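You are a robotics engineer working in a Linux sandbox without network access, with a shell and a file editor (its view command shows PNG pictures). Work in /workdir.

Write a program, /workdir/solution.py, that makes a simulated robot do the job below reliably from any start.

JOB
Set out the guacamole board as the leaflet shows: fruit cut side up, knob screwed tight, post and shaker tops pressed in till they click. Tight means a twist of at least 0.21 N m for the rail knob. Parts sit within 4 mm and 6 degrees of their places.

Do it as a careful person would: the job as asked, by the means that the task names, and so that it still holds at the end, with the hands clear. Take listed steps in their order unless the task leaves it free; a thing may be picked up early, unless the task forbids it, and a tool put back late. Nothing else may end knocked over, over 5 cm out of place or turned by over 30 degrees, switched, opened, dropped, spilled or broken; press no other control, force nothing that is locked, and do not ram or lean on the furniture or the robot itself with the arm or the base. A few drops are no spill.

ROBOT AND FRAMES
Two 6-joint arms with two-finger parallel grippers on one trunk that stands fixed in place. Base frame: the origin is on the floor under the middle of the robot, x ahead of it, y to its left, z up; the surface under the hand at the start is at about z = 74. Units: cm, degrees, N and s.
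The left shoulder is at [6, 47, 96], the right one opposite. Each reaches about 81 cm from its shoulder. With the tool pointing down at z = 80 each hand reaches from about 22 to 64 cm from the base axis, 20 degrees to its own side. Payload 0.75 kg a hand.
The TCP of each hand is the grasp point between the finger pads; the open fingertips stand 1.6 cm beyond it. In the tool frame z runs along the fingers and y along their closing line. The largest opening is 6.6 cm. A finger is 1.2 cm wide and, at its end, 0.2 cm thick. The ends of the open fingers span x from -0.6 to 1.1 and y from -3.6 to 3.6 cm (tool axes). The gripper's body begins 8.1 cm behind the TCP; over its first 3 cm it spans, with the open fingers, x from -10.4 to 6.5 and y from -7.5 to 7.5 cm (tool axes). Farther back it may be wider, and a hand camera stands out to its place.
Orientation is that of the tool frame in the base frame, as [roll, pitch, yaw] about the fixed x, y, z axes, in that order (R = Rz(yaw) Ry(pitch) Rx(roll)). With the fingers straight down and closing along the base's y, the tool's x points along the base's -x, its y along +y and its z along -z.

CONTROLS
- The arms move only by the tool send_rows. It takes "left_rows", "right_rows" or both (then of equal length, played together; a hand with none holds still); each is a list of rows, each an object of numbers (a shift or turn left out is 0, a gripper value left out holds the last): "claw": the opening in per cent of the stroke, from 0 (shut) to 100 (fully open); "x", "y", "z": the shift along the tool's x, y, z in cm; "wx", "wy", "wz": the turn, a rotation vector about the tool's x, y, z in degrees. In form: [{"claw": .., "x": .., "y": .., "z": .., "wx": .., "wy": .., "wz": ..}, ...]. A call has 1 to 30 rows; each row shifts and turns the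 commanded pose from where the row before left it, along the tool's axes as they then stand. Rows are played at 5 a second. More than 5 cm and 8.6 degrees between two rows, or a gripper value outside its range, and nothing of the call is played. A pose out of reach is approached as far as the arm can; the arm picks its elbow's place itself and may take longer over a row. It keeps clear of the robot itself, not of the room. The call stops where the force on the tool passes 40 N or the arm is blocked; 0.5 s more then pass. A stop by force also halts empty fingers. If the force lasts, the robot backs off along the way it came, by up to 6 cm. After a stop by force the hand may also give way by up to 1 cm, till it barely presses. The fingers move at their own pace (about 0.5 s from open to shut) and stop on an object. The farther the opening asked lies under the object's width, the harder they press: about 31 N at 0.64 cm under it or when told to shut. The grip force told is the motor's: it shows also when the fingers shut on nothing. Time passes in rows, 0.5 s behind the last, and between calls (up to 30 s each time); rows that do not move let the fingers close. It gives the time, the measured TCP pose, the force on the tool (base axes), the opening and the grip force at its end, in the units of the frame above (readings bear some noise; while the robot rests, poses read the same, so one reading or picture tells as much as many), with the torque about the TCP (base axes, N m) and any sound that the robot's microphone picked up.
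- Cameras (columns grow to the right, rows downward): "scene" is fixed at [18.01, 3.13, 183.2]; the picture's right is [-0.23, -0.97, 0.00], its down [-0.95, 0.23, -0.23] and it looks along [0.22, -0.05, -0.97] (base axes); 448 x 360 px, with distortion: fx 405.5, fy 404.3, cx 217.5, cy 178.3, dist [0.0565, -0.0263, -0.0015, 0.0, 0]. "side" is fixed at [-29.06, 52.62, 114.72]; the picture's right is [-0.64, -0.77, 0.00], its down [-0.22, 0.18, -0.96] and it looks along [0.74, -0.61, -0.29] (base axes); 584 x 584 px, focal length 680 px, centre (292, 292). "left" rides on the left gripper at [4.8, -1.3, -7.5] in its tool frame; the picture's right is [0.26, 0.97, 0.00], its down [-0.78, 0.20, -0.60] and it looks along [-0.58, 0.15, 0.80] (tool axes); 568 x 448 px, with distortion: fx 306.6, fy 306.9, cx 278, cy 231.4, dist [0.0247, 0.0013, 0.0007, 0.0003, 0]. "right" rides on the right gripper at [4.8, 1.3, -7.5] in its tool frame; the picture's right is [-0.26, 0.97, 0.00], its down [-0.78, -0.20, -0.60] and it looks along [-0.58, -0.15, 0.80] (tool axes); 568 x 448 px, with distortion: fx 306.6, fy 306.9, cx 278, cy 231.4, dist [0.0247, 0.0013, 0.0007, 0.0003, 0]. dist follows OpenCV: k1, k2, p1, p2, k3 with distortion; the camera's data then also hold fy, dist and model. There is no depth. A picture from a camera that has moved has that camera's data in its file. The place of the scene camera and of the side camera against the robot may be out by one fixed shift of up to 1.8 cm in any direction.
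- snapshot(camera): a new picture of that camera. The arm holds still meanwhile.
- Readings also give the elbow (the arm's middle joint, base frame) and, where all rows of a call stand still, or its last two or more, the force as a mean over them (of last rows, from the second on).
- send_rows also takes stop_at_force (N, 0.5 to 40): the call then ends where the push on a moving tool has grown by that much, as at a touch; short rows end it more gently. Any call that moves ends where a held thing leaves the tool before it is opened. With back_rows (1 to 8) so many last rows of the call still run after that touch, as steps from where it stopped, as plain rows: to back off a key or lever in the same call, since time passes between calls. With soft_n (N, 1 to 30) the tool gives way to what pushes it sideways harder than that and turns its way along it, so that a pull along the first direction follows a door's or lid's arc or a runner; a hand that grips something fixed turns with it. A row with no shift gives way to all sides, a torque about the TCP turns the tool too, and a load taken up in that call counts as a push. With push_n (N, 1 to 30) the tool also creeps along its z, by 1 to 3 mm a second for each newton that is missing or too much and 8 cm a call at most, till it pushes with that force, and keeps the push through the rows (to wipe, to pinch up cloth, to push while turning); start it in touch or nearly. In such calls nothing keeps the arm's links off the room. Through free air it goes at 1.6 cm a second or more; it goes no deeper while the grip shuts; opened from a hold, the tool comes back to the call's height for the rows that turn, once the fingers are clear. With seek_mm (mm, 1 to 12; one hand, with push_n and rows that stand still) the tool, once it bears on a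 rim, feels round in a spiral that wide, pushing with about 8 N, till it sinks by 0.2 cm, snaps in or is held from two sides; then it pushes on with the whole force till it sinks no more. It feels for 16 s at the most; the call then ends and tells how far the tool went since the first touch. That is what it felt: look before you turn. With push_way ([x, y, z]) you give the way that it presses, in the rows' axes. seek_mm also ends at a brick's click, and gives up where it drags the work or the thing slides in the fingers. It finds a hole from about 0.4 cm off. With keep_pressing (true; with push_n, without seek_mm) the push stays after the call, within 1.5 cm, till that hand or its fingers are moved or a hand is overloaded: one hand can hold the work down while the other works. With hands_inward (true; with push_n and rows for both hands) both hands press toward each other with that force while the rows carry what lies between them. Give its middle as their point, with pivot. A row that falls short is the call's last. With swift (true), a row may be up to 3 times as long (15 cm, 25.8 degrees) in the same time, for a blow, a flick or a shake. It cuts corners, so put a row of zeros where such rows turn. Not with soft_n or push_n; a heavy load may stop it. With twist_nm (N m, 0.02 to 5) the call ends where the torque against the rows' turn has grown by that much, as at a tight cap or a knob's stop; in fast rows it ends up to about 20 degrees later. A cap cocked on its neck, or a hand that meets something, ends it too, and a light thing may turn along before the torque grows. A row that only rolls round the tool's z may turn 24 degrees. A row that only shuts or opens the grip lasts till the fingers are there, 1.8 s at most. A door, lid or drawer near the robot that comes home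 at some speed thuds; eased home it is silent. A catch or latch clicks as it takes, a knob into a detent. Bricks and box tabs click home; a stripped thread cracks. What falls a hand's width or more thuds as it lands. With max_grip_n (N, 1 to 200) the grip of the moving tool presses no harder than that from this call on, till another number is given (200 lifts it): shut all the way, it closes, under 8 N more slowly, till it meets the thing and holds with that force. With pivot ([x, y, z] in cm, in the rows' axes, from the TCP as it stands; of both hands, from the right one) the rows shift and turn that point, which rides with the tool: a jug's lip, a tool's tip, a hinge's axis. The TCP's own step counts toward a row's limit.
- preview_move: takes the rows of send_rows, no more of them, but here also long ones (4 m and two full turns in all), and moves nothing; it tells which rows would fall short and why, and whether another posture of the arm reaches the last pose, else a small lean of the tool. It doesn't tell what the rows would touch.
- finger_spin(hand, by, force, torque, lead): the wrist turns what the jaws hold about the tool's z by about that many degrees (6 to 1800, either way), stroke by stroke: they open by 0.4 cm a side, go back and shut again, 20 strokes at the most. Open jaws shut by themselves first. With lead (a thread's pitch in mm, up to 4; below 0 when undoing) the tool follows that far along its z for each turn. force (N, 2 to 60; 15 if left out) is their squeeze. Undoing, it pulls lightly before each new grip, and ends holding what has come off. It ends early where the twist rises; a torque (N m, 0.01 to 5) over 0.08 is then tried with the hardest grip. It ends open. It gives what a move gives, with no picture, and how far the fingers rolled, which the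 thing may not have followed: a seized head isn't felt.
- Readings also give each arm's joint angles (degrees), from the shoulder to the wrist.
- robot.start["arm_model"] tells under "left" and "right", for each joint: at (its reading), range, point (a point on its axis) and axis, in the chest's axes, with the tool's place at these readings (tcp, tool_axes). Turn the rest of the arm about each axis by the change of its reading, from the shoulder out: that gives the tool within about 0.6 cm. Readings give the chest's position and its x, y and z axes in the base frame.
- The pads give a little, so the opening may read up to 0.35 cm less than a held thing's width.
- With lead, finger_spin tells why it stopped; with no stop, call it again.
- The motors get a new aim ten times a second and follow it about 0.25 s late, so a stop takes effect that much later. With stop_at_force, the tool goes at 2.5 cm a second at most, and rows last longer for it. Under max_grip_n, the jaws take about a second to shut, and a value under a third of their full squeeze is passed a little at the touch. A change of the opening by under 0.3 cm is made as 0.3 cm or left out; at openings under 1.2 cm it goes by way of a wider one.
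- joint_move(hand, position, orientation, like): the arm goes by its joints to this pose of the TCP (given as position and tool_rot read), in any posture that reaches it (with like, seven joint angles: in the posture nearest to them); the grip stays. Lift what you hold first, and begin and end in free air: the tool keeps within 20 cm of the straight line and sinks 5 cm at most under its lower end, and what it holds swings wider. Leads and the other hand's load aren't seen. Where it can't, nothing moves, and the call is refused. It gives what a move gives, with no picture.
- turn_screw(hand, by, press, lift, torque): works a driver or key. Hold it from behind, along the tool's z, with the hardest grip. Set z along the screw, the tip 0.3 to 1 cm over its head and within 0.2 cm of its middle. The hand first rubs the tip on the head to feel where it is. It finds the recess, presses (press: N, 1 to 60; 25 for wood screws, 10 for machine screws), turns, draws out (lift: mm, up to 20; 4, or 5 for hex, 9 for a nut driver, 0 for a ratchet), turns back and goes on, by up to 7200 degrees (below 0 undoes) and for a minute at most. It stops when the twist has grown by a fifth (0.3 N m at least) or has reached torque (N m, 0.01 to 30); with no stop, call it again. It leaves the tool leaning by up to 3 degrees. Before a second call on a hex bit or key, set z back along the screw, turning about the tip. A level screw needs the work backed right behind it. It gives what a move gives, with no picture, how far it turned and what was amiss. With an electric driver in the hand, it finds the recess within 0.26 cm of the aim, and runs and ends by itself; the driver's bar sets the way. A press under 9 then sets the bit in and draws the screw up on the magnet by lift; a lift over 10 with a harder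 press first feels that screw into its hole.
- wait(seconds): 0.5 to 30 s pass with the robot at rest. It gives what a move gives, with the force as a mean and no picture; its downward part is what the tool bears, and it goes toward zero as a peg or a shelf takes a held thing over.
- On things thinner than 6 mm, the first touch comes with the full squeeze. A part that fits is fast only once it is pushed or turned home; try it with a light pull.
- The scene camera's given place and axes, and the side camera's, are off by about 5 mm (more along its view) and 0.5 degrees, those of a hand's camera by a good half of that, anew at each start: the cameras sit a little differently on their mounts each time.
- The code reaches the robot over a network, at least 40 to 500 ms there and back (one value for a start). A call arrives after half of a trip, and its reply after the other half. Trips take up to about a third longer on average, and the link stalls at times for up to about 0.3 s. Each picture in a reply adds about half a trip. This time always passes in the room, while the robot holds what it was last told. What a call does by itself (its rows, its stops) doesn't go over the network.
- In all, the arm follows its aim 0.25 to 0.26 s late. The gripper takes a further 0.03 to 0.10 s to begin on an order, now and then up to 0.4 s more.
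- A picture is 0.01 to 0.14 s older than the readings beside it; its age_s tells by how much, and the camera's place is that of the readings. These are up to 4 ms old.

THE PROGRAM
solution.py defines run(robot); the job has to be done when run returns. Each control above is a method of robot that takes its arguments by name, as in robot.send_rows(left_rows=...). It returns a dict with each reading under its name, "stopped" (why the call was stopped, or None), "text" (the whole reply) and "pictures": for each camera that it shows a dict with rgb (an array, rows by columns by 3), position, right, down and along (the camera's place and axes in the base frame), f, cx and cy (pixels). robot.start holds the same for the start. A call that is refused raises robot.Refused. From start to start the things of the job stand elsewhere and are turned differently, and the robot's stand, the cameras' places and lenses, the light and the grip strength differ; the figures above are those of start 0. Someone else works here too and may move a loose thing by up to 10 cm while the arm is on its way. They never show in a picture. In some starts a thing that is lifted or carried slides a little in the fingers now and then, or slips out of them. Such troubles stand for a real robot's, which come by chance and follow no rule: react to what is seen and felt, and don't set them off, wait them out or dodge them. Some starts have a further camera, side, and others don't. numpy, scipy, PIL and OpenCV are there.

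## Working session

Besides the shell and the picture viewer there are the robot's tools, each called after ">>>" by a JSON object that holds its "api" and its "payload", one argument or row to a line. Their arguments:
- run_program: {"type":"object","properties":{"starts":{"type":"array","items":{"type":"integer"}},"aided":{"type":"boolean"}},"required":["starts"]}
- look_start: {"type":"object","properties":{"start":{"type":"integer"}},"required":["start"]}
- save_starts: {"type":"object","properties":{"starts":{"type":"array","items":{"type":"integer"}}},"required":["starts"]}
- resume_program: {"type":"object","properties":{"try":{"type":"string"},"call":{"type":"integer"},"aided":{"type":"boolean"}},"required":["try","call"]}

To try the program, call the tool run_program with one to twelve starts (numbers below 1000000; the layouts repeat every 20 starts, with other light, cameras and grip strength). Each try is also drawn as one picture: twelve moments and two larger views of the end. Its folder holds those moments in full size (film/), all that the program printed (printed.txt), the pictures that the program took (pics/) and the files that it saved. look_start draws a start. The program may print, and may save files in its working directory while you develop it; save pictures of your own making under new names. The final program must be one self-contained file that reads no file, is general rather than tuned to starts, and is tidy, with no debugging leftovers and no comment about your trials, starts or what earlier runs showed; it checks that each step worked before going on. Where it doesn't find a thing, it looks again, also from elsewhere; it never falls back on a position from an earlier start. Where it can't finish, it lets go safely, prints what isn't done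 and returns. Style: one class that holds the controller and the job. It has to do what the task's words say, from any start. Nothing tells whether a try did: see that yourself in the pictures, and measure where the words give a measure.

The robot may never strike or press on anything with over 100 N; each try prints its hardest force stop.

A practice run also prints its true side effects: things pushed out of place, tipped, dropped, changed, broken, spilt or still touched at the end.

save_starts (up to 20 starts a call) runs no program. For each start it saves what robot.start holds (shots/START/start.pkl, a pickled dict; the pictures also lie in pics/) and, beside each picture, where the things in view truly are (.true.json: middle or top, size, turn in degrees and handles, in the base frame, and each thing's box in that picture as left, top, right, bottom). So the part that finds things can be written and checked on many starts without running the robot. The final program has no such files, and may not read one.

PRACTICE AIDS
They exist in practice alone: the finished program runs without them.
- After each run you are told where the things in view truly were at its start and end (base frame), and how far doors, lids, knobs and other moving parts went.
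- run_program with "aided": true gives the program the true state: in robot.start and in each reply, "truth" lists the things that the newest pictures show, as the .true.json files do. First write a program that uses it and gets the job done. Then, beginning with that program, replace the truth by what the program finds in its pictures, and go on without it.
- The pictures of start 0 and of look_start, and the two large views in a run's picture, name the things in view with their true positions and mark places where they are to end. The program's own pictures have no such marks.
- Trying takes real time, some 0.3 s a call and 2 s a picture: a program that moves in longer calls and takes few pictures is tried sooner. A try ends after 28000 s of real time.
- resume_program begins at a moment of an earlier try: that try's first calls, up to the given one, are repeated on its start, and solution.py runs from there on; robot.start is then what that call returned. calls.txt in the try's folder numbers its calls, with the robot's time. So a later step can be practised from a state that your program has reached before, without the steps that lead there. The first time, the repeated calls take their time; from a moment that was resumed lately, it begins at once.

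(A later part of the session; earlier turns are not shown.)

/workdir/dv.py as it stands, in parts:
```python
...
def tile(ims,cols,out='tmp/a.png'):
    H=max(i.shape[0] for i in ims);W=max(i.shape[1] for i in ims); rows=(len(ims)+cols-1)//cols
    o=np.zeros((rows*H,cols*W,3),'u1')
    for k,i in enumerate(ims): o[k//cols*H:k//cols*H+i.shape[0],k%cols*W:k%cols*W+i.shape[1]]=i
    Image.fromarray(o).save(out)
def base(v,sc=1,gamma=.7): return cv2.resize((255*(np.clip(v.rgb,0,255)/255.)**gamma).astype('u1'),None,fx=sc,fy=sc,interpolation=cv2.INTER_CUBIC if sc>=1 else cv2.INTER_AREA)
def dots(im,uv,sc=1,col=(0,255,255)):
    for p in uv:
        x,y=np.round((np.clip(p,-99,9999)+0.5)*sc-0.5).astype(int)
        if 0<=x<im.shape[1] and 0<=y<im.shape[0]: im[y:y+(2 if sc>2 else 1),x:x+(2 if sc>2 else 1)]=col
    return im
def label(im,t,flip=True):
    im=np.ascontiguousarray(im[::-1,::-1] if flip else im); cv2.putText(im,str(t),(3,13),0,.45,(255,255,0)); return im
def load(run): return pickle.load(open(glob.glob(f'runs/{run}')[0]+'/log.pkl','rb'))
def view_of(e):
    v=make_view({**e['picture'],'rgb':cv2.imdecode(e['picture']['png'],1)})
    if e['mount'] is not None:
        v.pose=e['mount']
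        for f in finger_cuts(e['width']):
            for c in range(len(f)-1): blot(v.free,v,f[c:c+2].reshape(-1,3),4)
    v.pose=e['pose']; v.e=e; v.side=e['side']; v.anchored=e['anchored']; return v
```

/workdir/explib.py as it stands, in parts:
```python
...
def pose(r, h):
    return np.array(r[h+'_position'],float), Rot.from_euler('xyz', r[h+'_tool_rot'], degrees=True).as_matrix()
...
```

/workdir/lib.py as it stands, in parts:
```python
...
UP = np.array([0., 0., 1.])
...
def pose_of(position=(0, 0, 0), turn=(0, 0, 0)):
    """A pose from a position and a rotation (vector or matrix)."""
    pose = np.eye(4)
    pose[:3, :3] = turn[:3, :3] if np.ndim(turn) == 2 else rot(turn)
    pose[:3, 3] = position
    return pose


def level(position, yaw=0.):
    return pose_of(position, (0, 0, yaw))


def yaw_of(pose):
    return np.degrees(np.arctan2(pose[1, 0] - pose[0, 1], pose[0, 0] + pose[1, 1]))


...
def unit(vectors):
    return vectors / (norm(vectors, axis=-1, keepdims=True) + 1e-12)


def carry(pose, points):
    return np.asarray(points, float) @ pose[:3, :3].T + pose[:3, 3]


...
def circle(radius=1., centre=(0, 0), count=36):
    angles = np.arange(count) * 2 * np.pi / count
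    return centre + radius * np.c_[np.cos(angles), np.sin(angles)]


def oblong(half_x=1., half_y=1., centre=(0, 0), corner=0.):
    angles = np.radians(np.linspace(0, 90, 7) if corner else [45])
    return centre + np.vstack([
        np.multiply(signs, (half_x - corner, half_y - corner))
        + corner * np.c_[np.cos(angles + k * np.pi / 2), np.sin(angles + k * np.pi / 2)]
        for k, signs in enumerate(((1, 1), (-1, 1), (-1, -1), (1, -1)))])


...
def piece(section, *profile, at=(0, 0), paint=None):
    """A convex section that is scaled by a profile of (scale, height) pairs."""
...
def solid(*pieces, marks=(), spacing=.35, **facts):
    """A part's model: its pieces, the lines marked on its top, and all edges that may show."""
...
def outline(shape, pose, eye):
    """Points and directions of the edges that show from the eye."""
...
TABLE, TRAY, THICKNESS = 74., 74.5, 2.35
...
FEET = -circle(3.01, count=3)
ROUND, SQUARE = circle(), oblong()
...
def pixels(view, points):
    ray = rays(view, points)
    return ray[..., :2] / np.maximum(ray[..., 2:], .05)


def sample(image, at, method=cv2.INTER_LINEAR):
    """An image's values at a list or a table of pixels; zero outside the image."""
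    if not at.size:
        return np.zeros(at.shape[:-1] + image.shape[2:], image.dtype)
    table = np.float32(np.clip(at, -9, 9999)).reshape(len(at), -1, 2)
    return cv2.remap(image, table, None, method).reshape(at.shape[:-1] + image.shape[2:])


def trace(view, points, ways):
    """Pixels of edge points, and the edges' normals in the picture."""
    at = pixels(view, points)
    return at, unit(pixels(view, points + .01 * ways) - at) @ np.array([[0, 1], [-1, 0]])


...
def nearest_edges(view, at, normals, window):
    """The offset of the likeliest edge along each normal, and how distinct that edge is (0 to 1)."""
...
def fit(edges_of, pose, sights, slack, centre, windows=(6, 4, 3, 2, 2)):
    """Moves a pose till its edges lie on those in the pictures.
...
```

>>> {"api": "run_program", "payload": {
  "starts": [12,13,14,15,16,17,18,19],
  "aided": true
}}

```text
start 12: the program ran to its end; ended at 44 s after 35 calls; force stops 0; side effects: none; picture: runs/012_start12/film.png
truly, at the start (base frame, cm): guacamole board middle [48.2, -2.2, 75.2], turned -88.0 degrees; cup rail middle [30.3, 1.4, 74.6], turned -89.0 degrees; onion cup middle [53.1, -27.1, 77.1], turned 135.0 degrees; tomato cup middle [46.6, 24.4, 77.1], turned 90.0 degrees; cilantro cup middle [38.2, 24.6, 77.1], turned -87.0 degrees; chili cup middle [66.1, -33.0, 76.6], turned -86.0 degrees; stone mortar middle [50.2, 38.3, 77.4], turned -174.0 degrees; stone pestle middle [46.8, -41.6, 78.0], turned -90.0 degrees; halved avocado middle [38.4, 34.6, 75.9], turned 93.0 degrees; halved lime middle [33.5, -30.1, 75.8], turned -90.0 degrees; halved avocado middle [31.0, 34.1, 75.9], turned 93.0 degrees; halved lime middle [32.1, -40.9, 75.8], turned -60.0 degrees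; salt pot middle [54.2, -40.2, 76.6], turned -151.0 degrees; pepper pot middle [47.1, -35.2, 76.6], turned -90.0 degrees; rail post middle [63.4, 30.9, 76.9], turned 40.0 degrees; rail knob middle [30.1, 23.2, 76.3], turned 41.0 degrees
truly, at the end (base frame, cm): guacamole board middle [48.2, -2.2, 75.2], turned -88.0 degrees; cup rail middle [30.3, 1.4, 74.6], turned -89.0 degrees; onion cup middle [53.1, -27.1, 77.1], turned 135.0 degrees; tomato cup middle [46.6, 24.4, 77.1], turned 90.0 degrees; cilantro cup middle [38.2, 24.6, 77.1], turned -87.0 degrees; chili cup middle [66.1, -33.0, 76.6], turned -86.0 degrees; stone mortar middle [50.2, 38.3, 77.4], turned -174.0 degrees; stone pestle middle [46.8, -41.6, 78.0], turned -90.0 degrees; halved avocado middle [38.4, 34.6, 75.9], turned 93.0 degrees; halved lime middle [33.5, -30.1, 75.8], turned -90.0 degrees; halved avocado middle [31.0, 34.1, 75.9], turned 93.0 degrees; halved lime middle [32.1, -40.9, 75.8], turned -60.0 degrees; salt pot middle [54.2, -40.2, 76.6], turned -151.0 degrees; pepper pot middle [47.1, -35.2, 76.6], turned -90.0 degrees; rail post middle [63.4, 30.9, 76.9], turned 40.0 degrees; rail knob middle [30.1, 23.2, 76.3], turned 41.0 degrees

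start 13: the program ran to its end; ended at 45 s after 35 calls; force stops 0; side effects: none; picture: runs/012_start13/film.png
truly, at the start (base frame, cm): guacamole board middle [49.7, -7.4, 75.2], turned -92.0 degrees; cup rail middle [31.8, -9.3, 74.6], turned 89.0 degrees; onion cup middle [64.3, -41.1, 76.6], turned -17.0 degrees; tomato cup middle [46.1, 20.6, 77.1], turned 158.0 degrees; cilantro cup middle [38.1, 16.3, 77.1], turned 128.0 degrees; chili cup middle [53.9, -44.0, 77.1], turned -93.0 degrees; stone mortar middle [48.7, 30.8, 77.4], turned 168.0 degrees; stone pestle middle [46.1, -47.7, 78.0], turned -93.0 degrees; halved avocado middle [38.6, 27.9, 75.9], turned 89.0 degrees; halved lime middle [33.4, -35.6, 75.8], turned -93.0 degrees; halved avocado middle [31.2, 28.1, 75.9], turned 89.0 degrees; halved lime middle [30.0, -43.8, 75.9], turned -168.0 degrees; salt pot middle [47.0, -35.0, 76.6], turned -93.0 degrees; pepper pot middle [46.7, -41.3, 76.6], turned -93.0 degrees; rail post middle [61.0, 17.0, 76.9], turned 62.0 degrees; rail knob middle [28.1, 20.1, 76.3], turned 103.0 degrees
truly, at the end (base frame, cm): guacamole board middle [49.7, -7.4, 75.2], turned -92.0 degrees; cup rail middle [31.8, -9.3, 74.6], turned 89.0 degrees; onion cup middle [64.3, -41.1, 76.6], turned -17.0 degrees; tomato cup middle [46.1, 20.6, 77.1], turned 158.0 degrees; cilantro cup middle [38.1, 16.3, 77.1], turned 128.0 degrees; chili cup middle [53.9, -44.0, 77.1], turned -93.0 degrees; stone mortar middle [48.7, 30.8, 77.4], turned 168.0 degrees; stone pestle middle [46.1, -47.7, 78.0], turned -93.0 degrees; halved avocado middle [38.6, 27.9, 75.9], turned 89.0 degrees; halved lime middle [33.4, -35.6, 75.8], turned -93.0 degrees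; halved avocado middle [31.2, 28.1, 75.9], turned 89.0 degrees; halved lime middle [30.0, -43.8, 75.9], turned -168.0 degrees; salt pot middle [47.0, -35.0, 76.6], turned -93.0 degrees; pepper pot middle [46.7, -41.3, 76.6], turned -93.0 degrees; rail post middle [61.0, 17.0, 76.9], turned 62.0 degrees; rail knob middle [28.1, 20.1, 76.3], turned 103.0 degrees

start 14: the program ran to its end; ended at 61 s after 35 calls; force stops 0; side effects: none; picture: runs/012_start14/film.png
truly, at the start (base frame, cm): guacamole board middle [53.2, -8.5, 75.2], turned -90.0 degrees; cup rail middle [35.1, -11.3, 74.6], turned -85.0 degrees; onion cup middle [67.4, -43.5, 76.6], turned -8.0 degrees; tomato cup middle [51.2, 18.2, 77.1], turned -87.0 degrees; cilantro cup middle [43.6, 17.7, 77.1], turned -87.0 degrees; chili cup middle [61.6, -33.6, 77.1], turned -110.0 degrees; stone mortar middle [54.8, 28.0, 77.4], turned -87.0 degrees; stone pestle middle [51.5, -46.9, 78.0], turned -91.0 degrees; halved avocado middle [44.1, 27.3, 75.9], turned -84.0 degrees; halved lime middle [38.4, -35.2, 75.8], turned -91.0 degrees; halved avocado middle [35.2, 29.2, 75.9], turned 105.0 degrees; halved lime middle [38.2, -44.0, 75.8], turned -91.0 degrees; salt pot middle [53.7, -34.8, 76.6], turned 20.0 degrees; pepper pot middle [51.9, -40.5, 76.6], turned -91.0 degrees; rail post middle [61.1, 16.2, 77.4], turned -64.0 degrees; rail knob middle [35.6, 14.3, 76.3], turned 115.0 degrees
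truly, at the end (base frame, cm): guacamole board middle [53.2, -8.5, 75.2], turned -90.0 degrees; cup rail middle [35.1, -11.3, 74.6], turned -85.0 degrees; onion cup middle [67.4, -43.5, 76.6], turned -8.0 degrees; tomato cup middle [51.2, 18.2, 77.1], turned -87.0 degrees; cilantro cup middle [43.6, 17.7, 77.1], turned -87.0 degrees; chili cup middle [61.6, -33.6, 77.1], turned -110.0 degrees; stone mortar middle [54.8, 28.0, 77.4], turned -87.0 degrees; stone pestle middle [51.5, -46.9, 78.0], turned -91.0 degrees; halved avocado middle [44.1, 27.3, 75.9], turned -84.0 degrees; halved lime middle [38.4, -35.2, 75.8], turned -91.0 degrees; halved avocado middle [35.2, 29.2, 75.9], turned 105.0 degrees; halved lime middle [38.2, -44.0, 75.8], turned -91.0 degrees; salt pot middle [53.7, -34.8, 76.6], turned 20.0 degrees; pepper pot middle [51.9, -40.5, 76.6], turned -91.0 degrees; rail post middle [61.1, 16.2, 77.4], turned -64.0 degrees; rail knob middle [35.6, 14.3, 76.3], turned 115.0 degrees

start 15: the program ran to its end; ended at 62 s after 35 calls; force stops 0; side effects: none; picture: runs/012_start15/film.png
truly, at the start (base frame, cm): guacamole board middle [49.8, -8.0, 75.2], turned -88.0 degrees; cup rail middle [31.6, -9.8, 74.6], turned -85.0 degrees; onion cup middle [56.5, -36.2, 77.1], turned 174.0 degrees; tomato cup middle [46.7, 19.6, 77.1], turned -89.0 degrees; cilantro cup middle [39.1, 19.5, 77.1], turned -89.0 degrees; chili cup middle [66.0, -43.6, 76.6], turned -29.0 degrees; stone mortar middle [54.0, 31.0, 77.4], turned -154.0 degrees; stone pestle middle [45.3, -43.1, 78.0], turned -41.0 degrees; halved avocado middle [39.9, 29.1, 75.9], turned -60.0 degrees; halved lime middle [33.8, -35.8, 75.8], turned -90.0 degrees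; halved avocado middle [30.6, 27.0, 75.9], turned -96.0 degrees; halved lime middle [31.5, -47.2, 75.8], turned -104.0 degrees; salt pot middle [47.4, -34.4, 76.6], turned -90.0 degrees; pepper pot middle [39.9, -42.1, 76.6], turned -94.0 degrees; rail post middle [62.7, 15.4, 76.9], turned 4.0 degrees; rail knob middle [33.9, 16.6, 76.3], turned 17.0 degrees
truly, at the end (base frame, cm): guacamole board middle [49.8, -8.0, 75.2], turned -88.0 degrees; cup rail middle [31.6, -9.8, 74.6], turned -85.0 degrees; onion cup middle [56.5, -36.2, 77.1], turned 174.0 degrees; tomato cup middle [46.7, 19.6, 77.1], turned -89.0 degrees; cilantro cup middle [39.1, 19.5, 77.1], turned -89.0 degrees; chili cup middle [66.0, -43.6, 76.6], turned -29.0 degrees; stone mortar middle [54.0, 31.0, 77.4], turned -154.0 degrees; stone pestle middle [45.3, -43.1, 78.0], turned -41.0 degrees; halved avocado middle [39.9, 29.1, 75.9], turned -60.0 degrees; halved lime middle [33.8, -35.8, 75.8], turned -90.0 degrees; halved avocado middle [30.6, 27.0, 75.9], turned -96.0 degrees; halved lime middle [31.5, -47.2, 75.8], turned -104.0 degrees; salt pot middle [47.4, -34.4, 76.6], turned -90.0 degrees; pepper pot middle [39.9, -42.1, 76.6], turned -94.0 degrees; rail post middle [62.7, 15.4, 76.9], turned 4.0 degrees; rail knob middle [33.9, 16.6, 76.3], turned 17.0 degrees

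start 16: the program ran to its end; ended at 48 s after 35 calls; force stops 0; side effects: none; picture: runs/012_start16/film.png
truly, at the start (base frame, cm): guacamole board middle [48.3, -7.8, 75.2], turned -93.0 degrees; cup rail middle [29.7, -8.0, 74.6], turned -93.0 degrees; onion cup middle [71.6, -34.7, 76.6], turned 107.0 degrees; tomato cup middle [46.8, 18.5, 77.1], turned -87.0 degrees; cilantro cup middle [39.2, 18.1, 77.1], turned -87.0 degrees; chili cup middle [62.0, -43.6, 76.6], turned -123.0 degrees; stone mortar middle [53.2, 30.5, 77.4], turned -60.0 degrees; stone pestle middle [47.2, -47.2, 78.0], turned -90.0 degrees; halved avocado middle [39.9, 30.2, 75.9], turned 78.0 degrees; halved lime middle [33.8, -35.8, 75.8], turned -90.0 degrees; halved avocado middle [32.1, 27.8, 75.9], turned 93.0 degrees; halved lime middle [34.6, -47.1, 75.8], turned -75.0 degrees; salt pot middle [52.4, -33.9, 76.6], turned -54.0 degrees; pepper pot middle [47.4, -40.8, 76.6], turned -90.0 degrees; rail post middle [62.2, 17.0, 76.9], turned -137.0 degrees; rail knob middle [29.7, 20.6, 76.3], turned 80.0 degrees
truly, at the end (base frame, cm): guacamole board middle [48.3, -7.8, 75.2], turned -93.0 degrees; cup rail middle [29.7, -8.0, 74.6], turned -93.0 degrees; onion cup middle [71.6, -34.7, 76.6], turned 107.0 degrees; tomato cup middle [46.8, 18.5, 77.1], turned -87.0 degrees; cilantro cup middle [39.2, 18.1, 77.1], turned -87.0 degrees; chili cup middle [62.0, -43.6, 76.6], turned -123.0 degrees; stone mortar middle [53.2, 30.5, 77.4], turned -60.0 degrees; stone pestle middle [47.2, -47.2, 78.0], turned -90.0 degrees; halved avocado middle [39.9, 30.2, 75.9], turned 78.0 degrees; halved lime middle [33.8, -35.8, 75.8], turned -90.0 degrees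; halved avocado middle [32.1, 27.8, 75.9], turned 93.0 degrees; halved lime middle [34.6, -47.1, 75.8], turned -75.0 degrees; salt pot middle [52.4, -33.9, 76.6], turned -54.0 degrees; pepper pot middle [47.4, -40.8, 76.6], turned -90.0 degrees; rail post middle [62.2, 17.0, 76.9], turned -137.0 degrees; rail knob middle [29.7, 20.6, 76.3], turned 80.0 degrees

start 17: the program ran to its end; ended at 45 s after 35 calls; force stops 0; side effects: none; picture: runs/012_start17/film.png
truly, at the start (base frame, cm): guacamole board middle [44.7, -8.6, 75.2], turned -89.0 degrees; cup rail middle [27.5, -14.1, 74.6], turned -89.0 degrees; onion cup middle [63.3, -34.8, 76.6], turned 106.0 degrees; tomato cup middle [43.3, 18.0, 77.1], turned -86.0 degrees; cilantro cup middle [35.7, 17.5, 77.1], turned -86.0 degrees; chili cup middle [49.7, -43.0, 77.1], turned -90.0 degrees; stone mortar middle [46.8, 27.9, 77.4], turned -86.0 degrees; stone pestle middle [42.2, -47.2, 78.0], turned -90.0 degrees; halved avocado middle [35.8, 27.5, 75.9], turned 94.0 degrees; halved lime middle [27.9, -37.1, 75.8], turned -75.0 degrees; halved avocado middle [28.4, 26.9, 75.9], turned 94.0 degrees; halved lime middle [28.8, -44.6, 75.8], turned -90.0 degrees; salt pot middle [41.0, -34.0, 76.6], turned 24.0 degrees; pepper pot middle [42.3, -39.3, 76.6], turned -179.0 degrees; rail post middle [49.4, 14.9, 77.4], turned -166.0 degrees; rail knob middle [30.0, 15.6, 76.3], turned -8.0 degrees
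truly, at the end (base frame, cm): guacamole board middle [44.7, -8.6, 75.2], turned -89.0 degrees; cup rail middle [27.5, -14.1, 74.6], turned -89.0 degrees; onion cup middle [63.3, -34.8, 76.6], turned 106.0 degrees; tomato cup middle [43.3, 18.0, 77.1], turned -86.0 degrees; cilantro cup middle [35.7, 17.5, 77.1], turned -86.0 degrees; chili cup middle [49.7, -43.0, 77.1], turned -90.0 degrees; stone mortar middle [46.8, 27.9, 77.4], turned -86.0 degrees; stone pestle middle [42.2, -47.2, 78.0], turned -90.0 degrees; halved avocado middle [35.8, 27.5, 75.9], turned 94.0 degrees; halved lime middle [27.9, -37.1, 75.8], turned -75.0 degrees; halved avocado middle [28.4, 26.9, 75.9], turned 94.0 degrees; halved lime middle [28.8, -44.6, 75.8], turned -90.0 degrees; salt pot middle [41.0, -34.0, 76.6], turned 24.0 degrees; pepper pot middle [42.3, -39.3, 76.6], turned -179.0 degrees; rail post middle [49.4, 14.9, 77.4], turned -166.0 degrees; rail knob middle [30.0, 15.6, 76.3], turned -8.0 degrees

start 18: the program ran to its end; ended at 45 s after 35 calls; force stops 0; side effects: none; picture: runs/012_start18/film.png
truly, at the start (base frame, cm): guacamole board middle [50.1, -9.5, 75.2], turned -87.0 degrees; cup rail middle [32.8, -10.9, 74.6], turned -88.0 degrees; onion cup middle [67.4, -41.1, 76.6], turned 119.0 degrees; tomato cup middle [47.6, 19.5, 77.1], turned -94.0 degrees; cilantro cup middle [40.0, 20.1, 77.1], turned -94.0 degrees; chili cup middle [56.9, -32.7, 77.1], turned -69.0 degrees; stone mortar middle [52.5, 28.8, 77.4], turned -94.0 degrees; stone pestle middle [47.2, -47.2, 78.0], turned -90.0 degrees; halved avocado middle [41.6, 30.0, 75.9], turned 86.0 degrees; halved lime middle [33.8, -35.8, 75.8], turned -90.0 degrees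; halved avocado middle [34.2, 30.5, 75.9], turned 86.0 degrees; halved lime middle [33.8, -44.6, 75.8], turned -90.0 degrees; salt pot middle [47.4, -34.4, 76.6], turned -90.0 degrees; pepper pot middle [47.4, -40.8, 76.6], turned -90.0 degrees; rail post middle [56.9, 16.5, 77.4], turned -32.0 degrees; rail knob middle [30.5, 18.0, 76.3], turned -128.0 degrees
truly, at the end (base frame, cm): guacamole board middle [50.1, -9.5, 75.2], turned -87.0 degrees; cup rail middle [32.8, -10.9, 74.6], turned -88.0 degrees; onion cup middle [67.4, -41.1, 76.6], turned 119.0 degrees; tomato cup middle [47.6, 19.5, 77.1], turned -94.0 degrees; cilantro cup middle [40.0, 20.1, 77.1], turned -94.0 degrees; chili cup middle [56.9, -32.7, 77.1], turned -69.0 degrees; stone mortar middle [52.5, 28.8, 77.4], turned -94.0 degrees; stone pestle middle [47.2, -47.2, 78.0], turned -90.0 degrees; halved avocado middle [41.6, 30.0, 75.9], turned 86.0 degrees; halved lime middle [33.8, -35.8, 75.8], turned -90.0 degrees; halved avocado middle [34.2, 30.5, 75.9], turned 86.0 degrees; halved lime middle [33.8, -44.6, 75.8], turned -90.0 degrees; salt pot middle [47.4, -34.4, 76.6], turned -90.0 degrees; pepper pot middle [47.4, -40.8, 76.6], turned -90.0 degrees; rail post middle [56.9, 16.5, 77.4], turned -32.0 degrees; rail knob middle [30.5, 18.0, 76.3], turned -128.0 degrees

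start 19: the program ran to its end; ended at 47 s after 35 calls; force stops 0; side effects: none; picture: runs/012_start19/film.png
truly, at the start (base frame, cm): guacamole board middle [54.7, -9.2, 75.2], turned -86.0 degrees; cup rail middle [35.1, -7.0, 74.6], turned -96.0 degrees; onion cup middle [58.6, -35.4, 77.1], turned -90.0 degrees; tomato cup middle [51.8, 15.6, 77.1], turned -54.0 degrees; cilantro cup middle [45.2, 17.8, 77.1], turned -90.0 degrees; chili cup middle [71.9, -39.1, 76.6], turned 178.0 degrees; stone mortar middle [60.8, 31.8, 77.4], turned 128.0 degrees; stone pestle middle [54.6, -46.0, 78.0], turned -55.0 degrees; halved avocado middle [46.0, 27.8, 75.9], turned 90.0 degrees; halved lime middle [37.7, -36.0, 75.8], turned -90.0 degrees; halved avocado middle [38.6, 27.8, 75.9], turned 90.0 degrees; halved lime middle [35.3, -48.9, 75.8], turned 0.0 degrees; salt pot middle [52.9, -34.3, 76.6], turned -149.0 degrees; pepper pot middle [52.7, -40.0, 76.6], turned -6.0 degrees; rail post middle [69.3, 18.6, 76.2], turned 105.0 degrees; rail knob middle [38.0, 17.8, 76.3], turned -90.0 degrees
truly, at the end (base frame, cm): guacamole board middle [54.7, -9.2, 75.2], turned -86.0 degrees; cup rail middle [35.1, -7.0, 74.6], turned -96.0 degrees; onion cup middle [58.6, -35.4, 77.1], turned -90.0 degrees; tomato cup middle [51.8, 15.6, 77.1], turned -54.0 degrees; cilantro cup middle [45.2, 17.8, 77.1], turned -90.0 degrees; chili cup middle [71.9, -39.1, 76.6], turned 178.0 degrees; stone mortar middle [60.8, 31.8, 77.4], turned 128.0 degrees; stone pestle middle [54.6, -46.0, 78.0], turned -55.0 degrees; halved avocado middle [46.0, 27.8, 75.9], turned 90.0 degrees; halved lime middle [37.7, -36.0, 75.8], turned -90.0 degrees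; halved avocado middle [38.6, 27.8, 75.9], turned 90.0 degrees; halved lime middle [35.3, -48.9, 75.8], turned 0.0 degrees; salt pot middle [52.9, -34.3, 76.6], turned -149.0 degrees; pepper pot middle [52.7, -40.0, 76.6], turned -6.0 degrees; rail post middle [69.3, 18.6, 76.2], turned 105.0 degrees; rail knob middle [38.0, 17.8, 76.3], turned -90.0 degrees
```

```bash
cd /workdir && cat >> dv.py <<'E'
def survey(k):
    L=load(f'{"006" if k<4 else "011" if k<12 else "012"}_start{k}'); E=L['views']
    if len(E)>15: E=E[:7]+E[13:20]+E[-1:]
    return E
def truth_of(k):
    T={}
    import json
    for f in sorted(glob.glob(f'/workdir/shots/{k}/pics/*.true.json')):
        d=json.load(open(f)); d=d['things'] if isinstance(d,dict) else d
        for t in d: T[(t['name'],tuple(t['middle']))]=t
    return list(T.values())
def crop(v,c,half,size=200):
    """virtual upright camera looking at c"""
    eye=v.pose[:3,3]; z=unit(c-eye); x=unit(np.cross(z,UP)); y=np.cross(z,x); f=size/2*norm(c-eye)/half
    K=np.array([[f,0,size/2],[0,f,size/2],[0,0,1]]); R=np.c_[x,y,z]
    H=v.lens@v.pose[:3,:3].T@R@inv(K)
    im=cv2.warpPerspective(base(v),H,(size,size),flags=cv2.WARP_INVERSE_MAP|cv2.INTER_CUBIC)
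    return im,Record(lens=K,pose=pose_of(eye,R))
def visible(v,c,r):
    P=c+r*np.r_[np.eye(3),-np.eye(3)]
    return (sample(v.free,pixels(v,P),0)>0).all()
E
cat > tmp/t.py <<'E'
from dv import *
E=survey(0); print(E[0]['truth'][:2]); print([t for t in survey(3)[0]['truth'] if 'post' in t['name']],[t for e in survey(19)[:5] for t in e['truth'] if 'post' in t['name']][:1])
ims=[]
for k in range(20):
    E=survey(k); T={t['name']:t for e in E for t in e['truth']}
    off=np.r_[E[5]['board'][:2,3]-T['guacamole board']['middle'][:2],0]
    V=[view_of(e) for e in E[:7]]; c=np.array(T['rail post']['middle'])+off
    V=[v for v in V if visible(v,c,2.5)]; v=min(V,key=lambda v:norm(v.pose[:3,3]-c))
    ims.append(label(crop(v,c,7,260)[0],f'{k} n={len(V)}',False))
tile(ims,5)
E
./py tmp/t.py
```

```text
[{'name': 'guacamole board', 'centre': [49.4, -8.3, 75.2], 'size': [36.0, 23.0, 2.4], 'yaw': -92.0, 'tilt': 0, 'foot_top_z': [74.0, 76.3]}, {'name': 'cup rail', 'centre': [30.2, -8.5, 74.6], 'size': [28.0, 5.8, 1.2], 'yaw': -90.0, 'tilt': 0, 'foot_top_z': [74.0, 75.2]}]
[{'name': 'rail post', 'centre': [63.1, 29.4, 75.2], 'size': [2.4, 2.4, 5.7], 'yaw': -102.0, 'tilt': 90, 'foot_top_z': [74.0, 76.4]}] [{'name': 'rail post', 'centre': [69.3, 18.6, 76.2], 'size': [2.4, 2.4, 5.7], 'yaw': 105.0, 'tilt': 73, 'foot_top_z': [73.7, 78.6]}]Traceback (most recent call last):
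  File "/workdir/tmp/t.py", line 6, in <module>
    off=np.r_[E[5]['board'][:2,3]-T['guacamole board']['middle'][:2],0]
                                  ~~~~~~~~~~~~~~~~~~~~^^^^^^^^^^
KeyError: 'middle'
```

View /workdir/tmp/a.png

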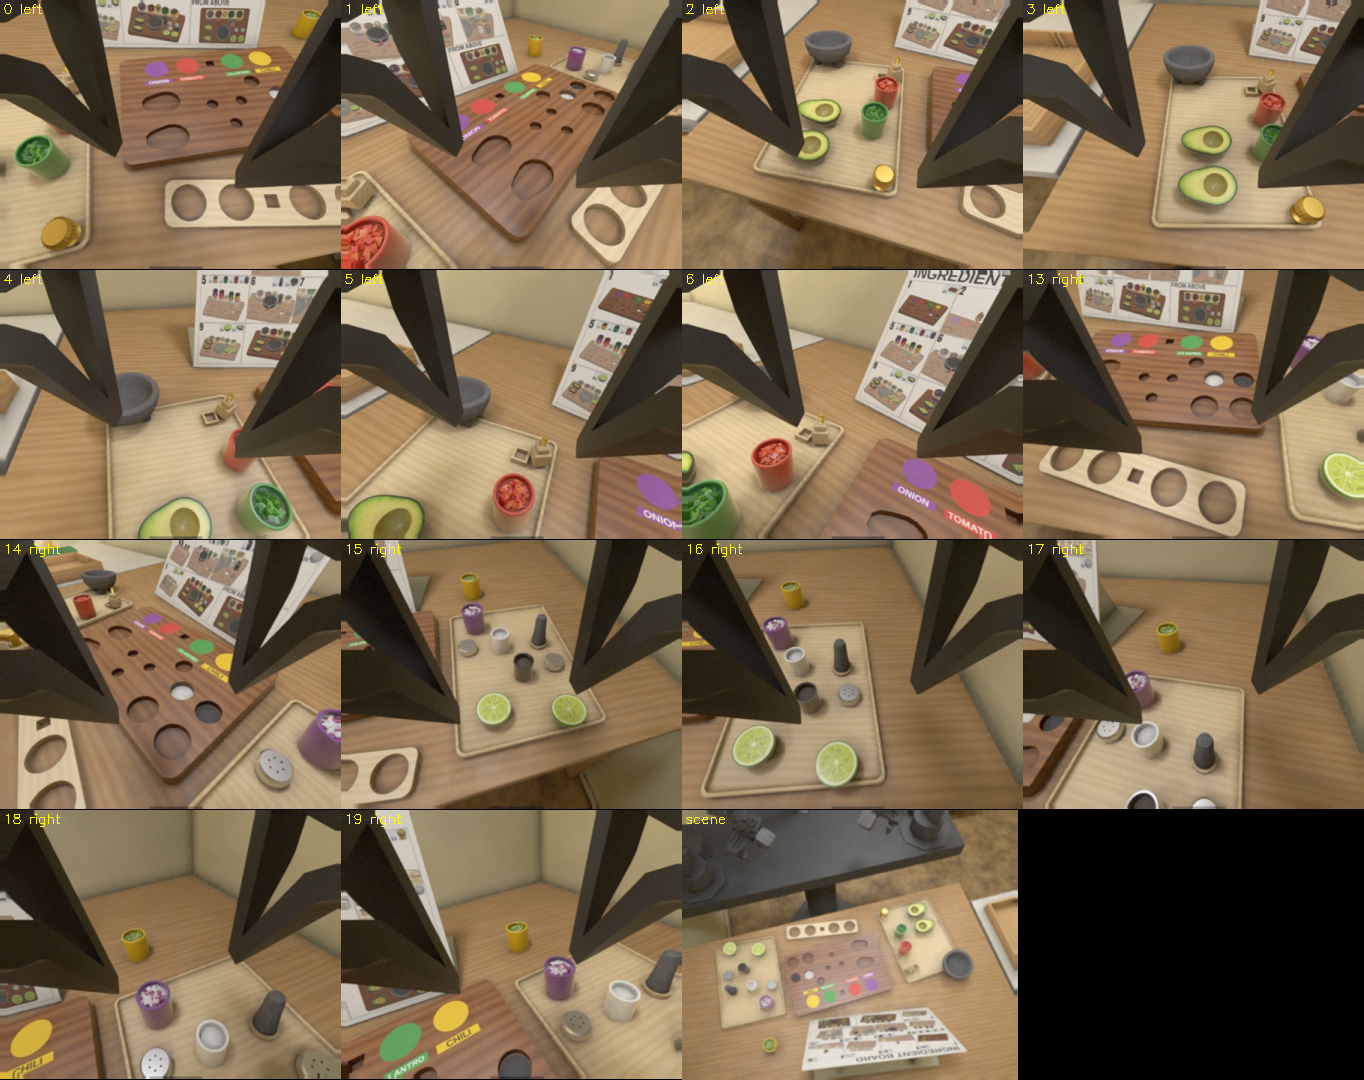

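```bash
cd /workdir && sed -i 's#cd /workdir;#cd /workdir; rm -f tmp/a.png;#' py && sed -i "s/'middle'/'centre'/g" tmp/t.py dv.py && sed -i '2d' tmp/t.py && ./py tmp/t.py
```

```text
(no output)
```

View /workdir/tmp/a.png

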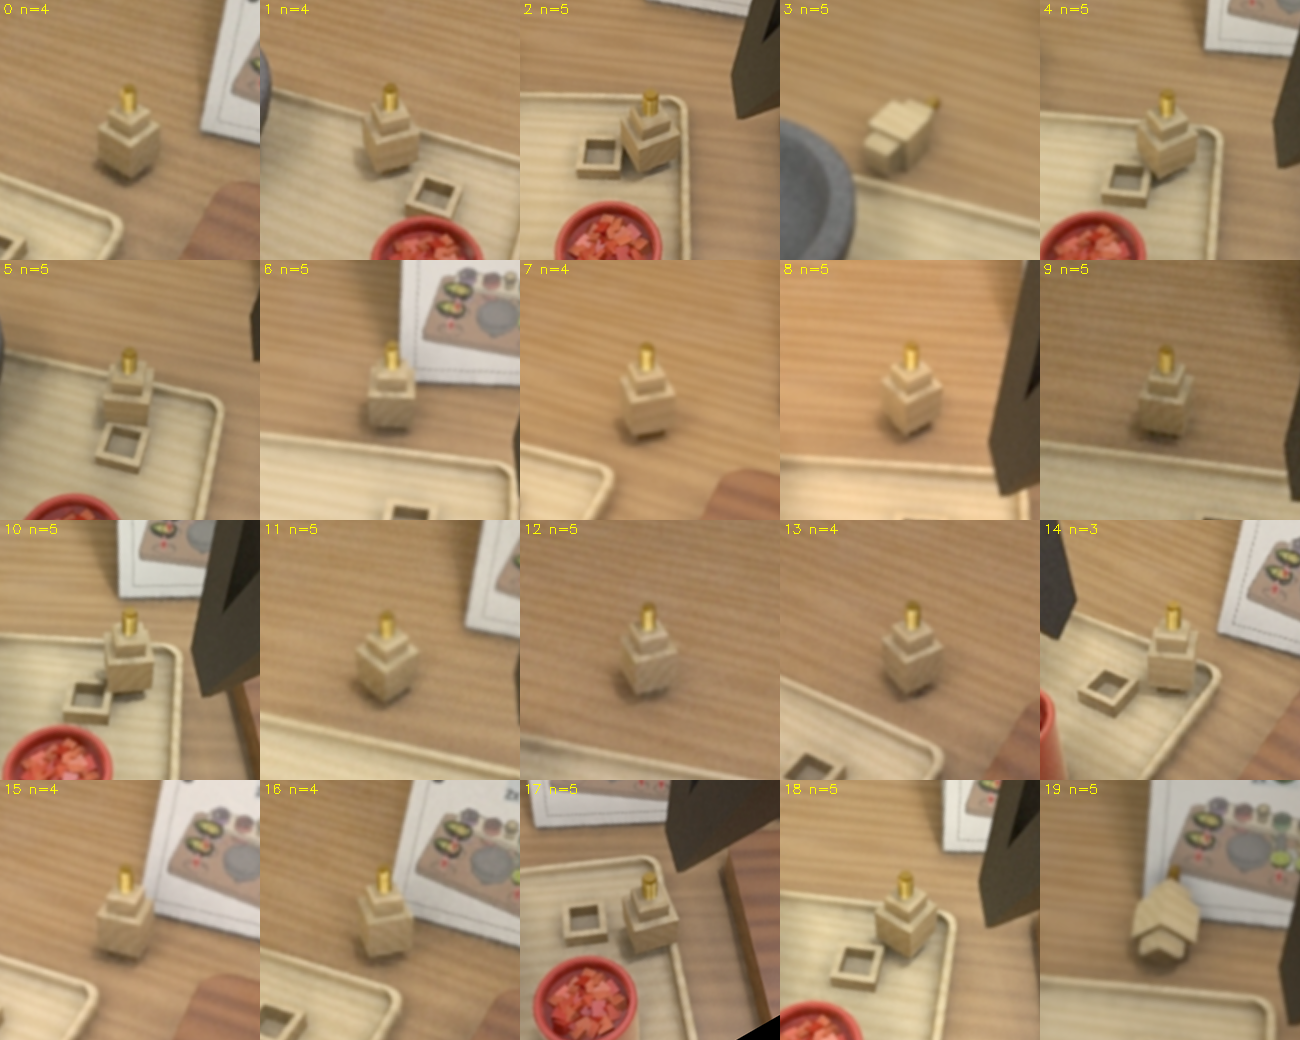

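```bash
cd /workdir && cat >> dv.py <<'E'
def truth_list(E):
    T={(t['name'],tuple(np.round(np.array(t['centre'])/2))):t for e in E[:14] for t in (e['truth'] or [])}
    T=list(T.values()); b=[t for t in T if t['name']=='guacamole board'][0]
    return T,b
_cache={}
def layout(k):
    """views moved into the true frame (via the board), truth list"""
    if k not in _cache:
        E=survey(k); T,b=truth_list(E); V=[view_of(e) for e in E]; last=E[13]['board']
        B=level((*b['centre'][:2],76.35),yaw_of(last))
        for v in V: v.pose=B@inv(v.e['board'])@v.pose
        _cache.clear(); _cache[k]=V,T,B
    return _cache[k]
E
cat > tmp/t.py <<'E'
from dv import *
R={}
for k in (0,3,7,12,15,17):
    V,T,B=layout(k); done=set()
    for t in T:
        n=t['name']
        if n in ('rail knob','stone pestle','stone mortar','halved avocado','halved lime','salt pot') and n not in done:
            done.add(n); c=np.array(t['centre']); r=max(t['size'])/2
            W=[v for v in V[:14] if visible(v,c,r*.8)]
            v=min(W,key=lambda v:norm(v.pose[:3,3]-c)+(25*unit(v.pose[:3,3]-c)[2] if k>7 else 0))
            R.setdefault(n,[]).append(crop(v,c,r*1.2+(3.5 if n=='salt pot' else .5),210)[0])
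tile(sum(R.values(),[]),6)
E
./py tmp/t.py
```

```text
(no output)
```

View /workdir/tmp/a.png

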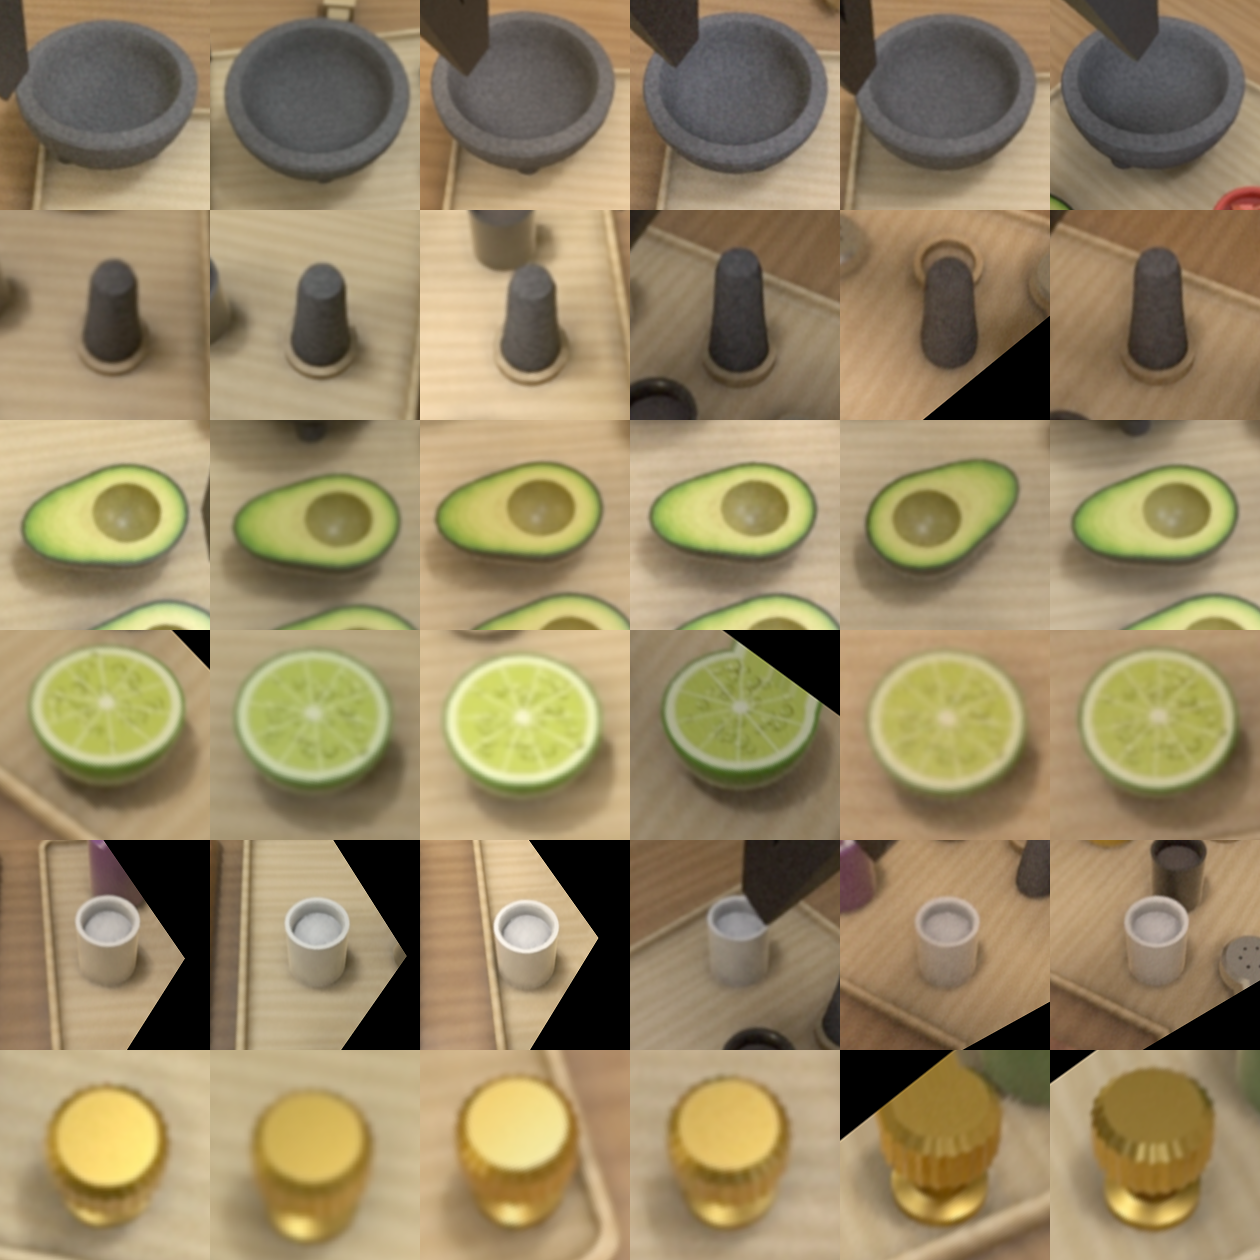

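```bash
cd /workdir && cat > cal/s1.py <<'E'
from dv import *
from scipy.spatial import cKDTree
def pear(a,b,t,f,g):
    x,y=circle(count=48).T
    return np.c_[a*x*(1-t*y+f*y*y+g*y**3),b*y]
K={
'cup':(dict(r0=2.,r1=2.15,ri=1.87,h=5.2),lambda r0,r1,ri,h:solid(piece(ROUND,(r0-.15,0),(r0,.15),(r1,h)),marks=[circle(ri)])),
'pot':(dict(r0=1.65,r1=1.65,ri=1.35,h=4.2),lambda r0,r1,ri,h:solid(piece(ROUND,(r0-.1,0),(r0,.1),(r1,h)),marks=[circle(ri)])),
'pestle':(dict(a=.9,b=1.35,c=1.2,d=.95,e=.85,f=.6),lambda a,b,c,d,e,f:solid(piece(ROUND,(a,0),(b,.7),(c,2.5),(d,4.5),(e,6.6),(f,7)))),
'knob':(dict(a=1.15,b=1.45,z0=2.,z1=3.4,c=1.15),lambda a,b,z0,z1,c:solid(piece(ROUND,(a,0),(a,.3),(.7,.6)),piece(ROUND,(.7,.6),(.7,z0)),piece(ROUND,(b,z0),(b,z1),(c,3.7)),spacing=.25)),
'lime':(dict(r=2.55,ri=2.1,m=2.3,h=2.7),lambda r,ri,m,h:solid(piece(ROUND,(1.1,0),(1.85,.65),(m,1.45),(r,h)),marks=[circle(ri)])),
'avocado':(dict(a=2.65,b=3.95,t=.3,f=.1,g=0.,p=1.55,py=-1.,h=2.7),lambda a,b,t,f,g,p,py,h:solid(piece(pear(a,b,t,f,g),(.42,0),(.72,.65),(.9,1.45),(1,h)),marks=[circle(p,(0,py),28)],spacing=.45)),
'mortar':(dict(a=3.,z0=1.,b=4.2,c=4.95,r=5.2,ri=4.3,fr=.85,h=5.8),lambda a,z0,b,c,r,ri,fr,h:solid(piece(circle(count=60),(a,z0),(b,2.3),(c,4),(r,h)),*[piece(circle(count=16),(fr,0),(fr,2),at=f) for f in FEET],marks=[circle(ri,count=60)],spacing=.45)),
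'post':(dict(a=.77,b=1.2,c=.77,r=.35,z0=1.4,z1=3.4,z2=4.5),lambda a,b,c,r,z0,z1,z2:solid(piece(SQUARE,(a,0),(a,z0)),piece(SQUARE,(b,z0),(b,z1)),piece(SQUARE,(c,z1),(c,z2)),piece(circle(count=16),(r,z2),(r,5.7)),spacing=.25)),
'rail':(dict(a=2.9,b=14.,c=1.3,r=2.25,y1=4.73,y2=10.95,s=.82,h=1.2),lambda a,b,c,r,y1,y2,s,h:solid(piece(oblong(a,b,corner=c),(1,0),(1,h)),marks=[circle(r,(0,y)) for y in (y1,-y1,y2,-y2)]+[oblong(s,s)],spacing=.6)),
}
def gather():
    D={k:[] for k in K}
    for L in range(0,20,2):
        V,T,B=layout(L)
        for t in T:
            k=t['name'].split()[-1]
            if k not in K or t['tilt']>1: continue
            c=np.array(t['centre']); z=TRAY if t['foot_top_z'][0]>74.25 else TABLE
            yaw=t['yaw']+(-90 if k=='avocado' else 90)
            W=[v for v in V[:14] if visible(v,c,1.5) and norm(v.pose[:3,3]-c)<(45 if k=='mortar' else 33)]
            if len(W)>1: D[k].append([level((*c[:2],z),yaw),W,L])
    return D
def bundle(k,inst,rounds=4,prior=.15):
    P,mk=K[k]; names=list(P); x0=np.array([P[n] for n in names]); x=x0.copy()
    sym=k in('cup','pot','pestle','knob','lime','top')
    for it in range(rounds):
        S=mk(*x); Sp=[mk(*(x+.002*e)) for e in np.eye(len(x))]; H=np.eye(len(x))/prior**2*30; g=H@(x0-x); Q=[];C=[]
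        for I in inst:
            pose,W=I[:2]; c=carry(pose,(0,0,S.height/2))
            f=fit(lambda p,e:outline(S,p,e),pose,[(v,v.free) for v in W],[.4,.4,.03,.1,.1,.01 if sym else 4],c,(4,3,2,2)); Q.append(f.quality); C.append(np.r_[f.change[:3]@pose[:3,:3],f.change[5]]); I[3:]=[f.pose]
            for v in W:
                eye=v.pose[:3,3]; pts,ways=outline(S,f.pose,eye); at,n=trace(v,pts,ways); o,d=nearest_edges(v,at,n,2.5); d=d*(sample(v.free,at,0)>0)
                J=[]
                for s in Sp:
                    p2,w2=outline(s,f.pose,eye); dd,i=cKDTree(p2).query(pts); J.append(np.where(dd<.02,((pixels(v,p2[i])-at)*n).sum(1)/.002,0))
                J=np.array(J).T; w=d/(1+(o/1.5)**2)**2
                A=n.T*w@n+np.eye(2)*8; Bm=n.T*w@J
                H+=J.T*w@J-Bm.T@inv(A)@Bm; g+=J.T*w@o-Bm.T@inv(A)@(n.T*w@o)
        x=x+np.linalg.solve(H,g)
    print(k,len(inst),dict(zip(names,x.round(2).tolist())),'q',np.percentile(Q,[0,50]),'off',np.mean(C,0),np.std(C,0))
    return mk(*x)
if __name__=='__main__':
    D=gather(); ims=[]
    for k in sys.argv[1:] or K:
        S=bundle(k,D[k])
        for j,I in enumerate(D[k][:4]):
            c=carry(I[3],(0,0,S.height/2)); v=min(I[1],key=lambda v:unit(v.pose[:3,3]-c)[2] if j%2 else norm(v.pose[:3,3]-c))
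            im,w=crop(v,c,np.hypot(S.radius,S.height/2)*1.1,200); ims.append(dots(im,pixels(w,outline(S,I[3],v.pose[:3,3])[0])))
    tile(ims,8)
E
time ./py cal/s1.py
```

```text
cup 30 {'r0': 2.02, 'r1': 2.17, 'ri': 1.86, 'h': 5.26} q [0.44 0.82] off [-0.03 -0.01  0.   -0.  ] [0.17 0.09 0.04 0.  ]
pot 19 {'r0': 1.65, 'r1': 1.7, 'ri': 1.42, 'h': 4.21} q [0.49 0.76] off [-0.07 -0.06  0.01  0.  ] [0.16 0.12 0.04 0.  ]
pestle 10 {'a': 0.9, 'b': 1.42, 'c': 1.25, 'd': 1.06, 'e': 0.89, 'f': 0.7} q [0.51 0.77] off [ 0.06 -0.11  0.02 -0.  ] [0.18 0.16 0.04 0.  ]
knob 9 {'a': 1.27, 'b': 1.48, 'z0': 2.05, 'z1': 3.39, 'c': 1.23} q [0.6  0.82] off [-0.08 -0.06  0.09 -0.  ] [0.12 0.18 0.03 0.  ]
lime 14 {'r': 2.48, 'ri': 2.11, 'm': 2.23, 'h': 2.76} q [0.53 0.81] off [-0.02 -0.07  0.03  0.  ] [0.18 0.09 0.02 0.  ]
avocado 10 {'a': 2.59, 'b': 3.98, 't': 0.29, 'f': 0.12, 'g': 0.06, 'p': 1.61, 'py': -1.03, 'h': 2.68} q [0.59 0.75] off [-0.06  0.04  0.01 -0.58] [0.22 0.15 0.03 0.69]
mortar 6 {'a': 2.94, 'z0': 1.07, 'b': 4.28, 'c': 5.11, 'r': 5.31, 'ri': 4.38, 'fr': 0.76, 'h': 5.8} q [0.68 0.75] off [-0.    0.11  0.08 -0.92] [0.22 0.16 0.05 2.09]
post 5 {'a': 0.83, 'b': 1.22, 'c': 0.8, 'r': 0.35, 'z0': 1.28, 'z1': 3.43, 'z2': 4.42} q [0.6  0.64] off [ 0.14  0.1  -0.06 -0.05] [0.18 0.19 0.03 1.1 ]
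rail 8 {'a': 2.91, 'b': 14.08, 'c': 1.24, 'r': 2.27, 'y1': 4.72, 'y2': 10.95, 's': 0.82, 'h': 1.19} q [0.92 0.95] off [-0.08 -0.02  0.1   0.34] [0.05 0.12 0.02 0.51]
real	0m11.232s
user	0m11.074s
sys	0m0.766s
```

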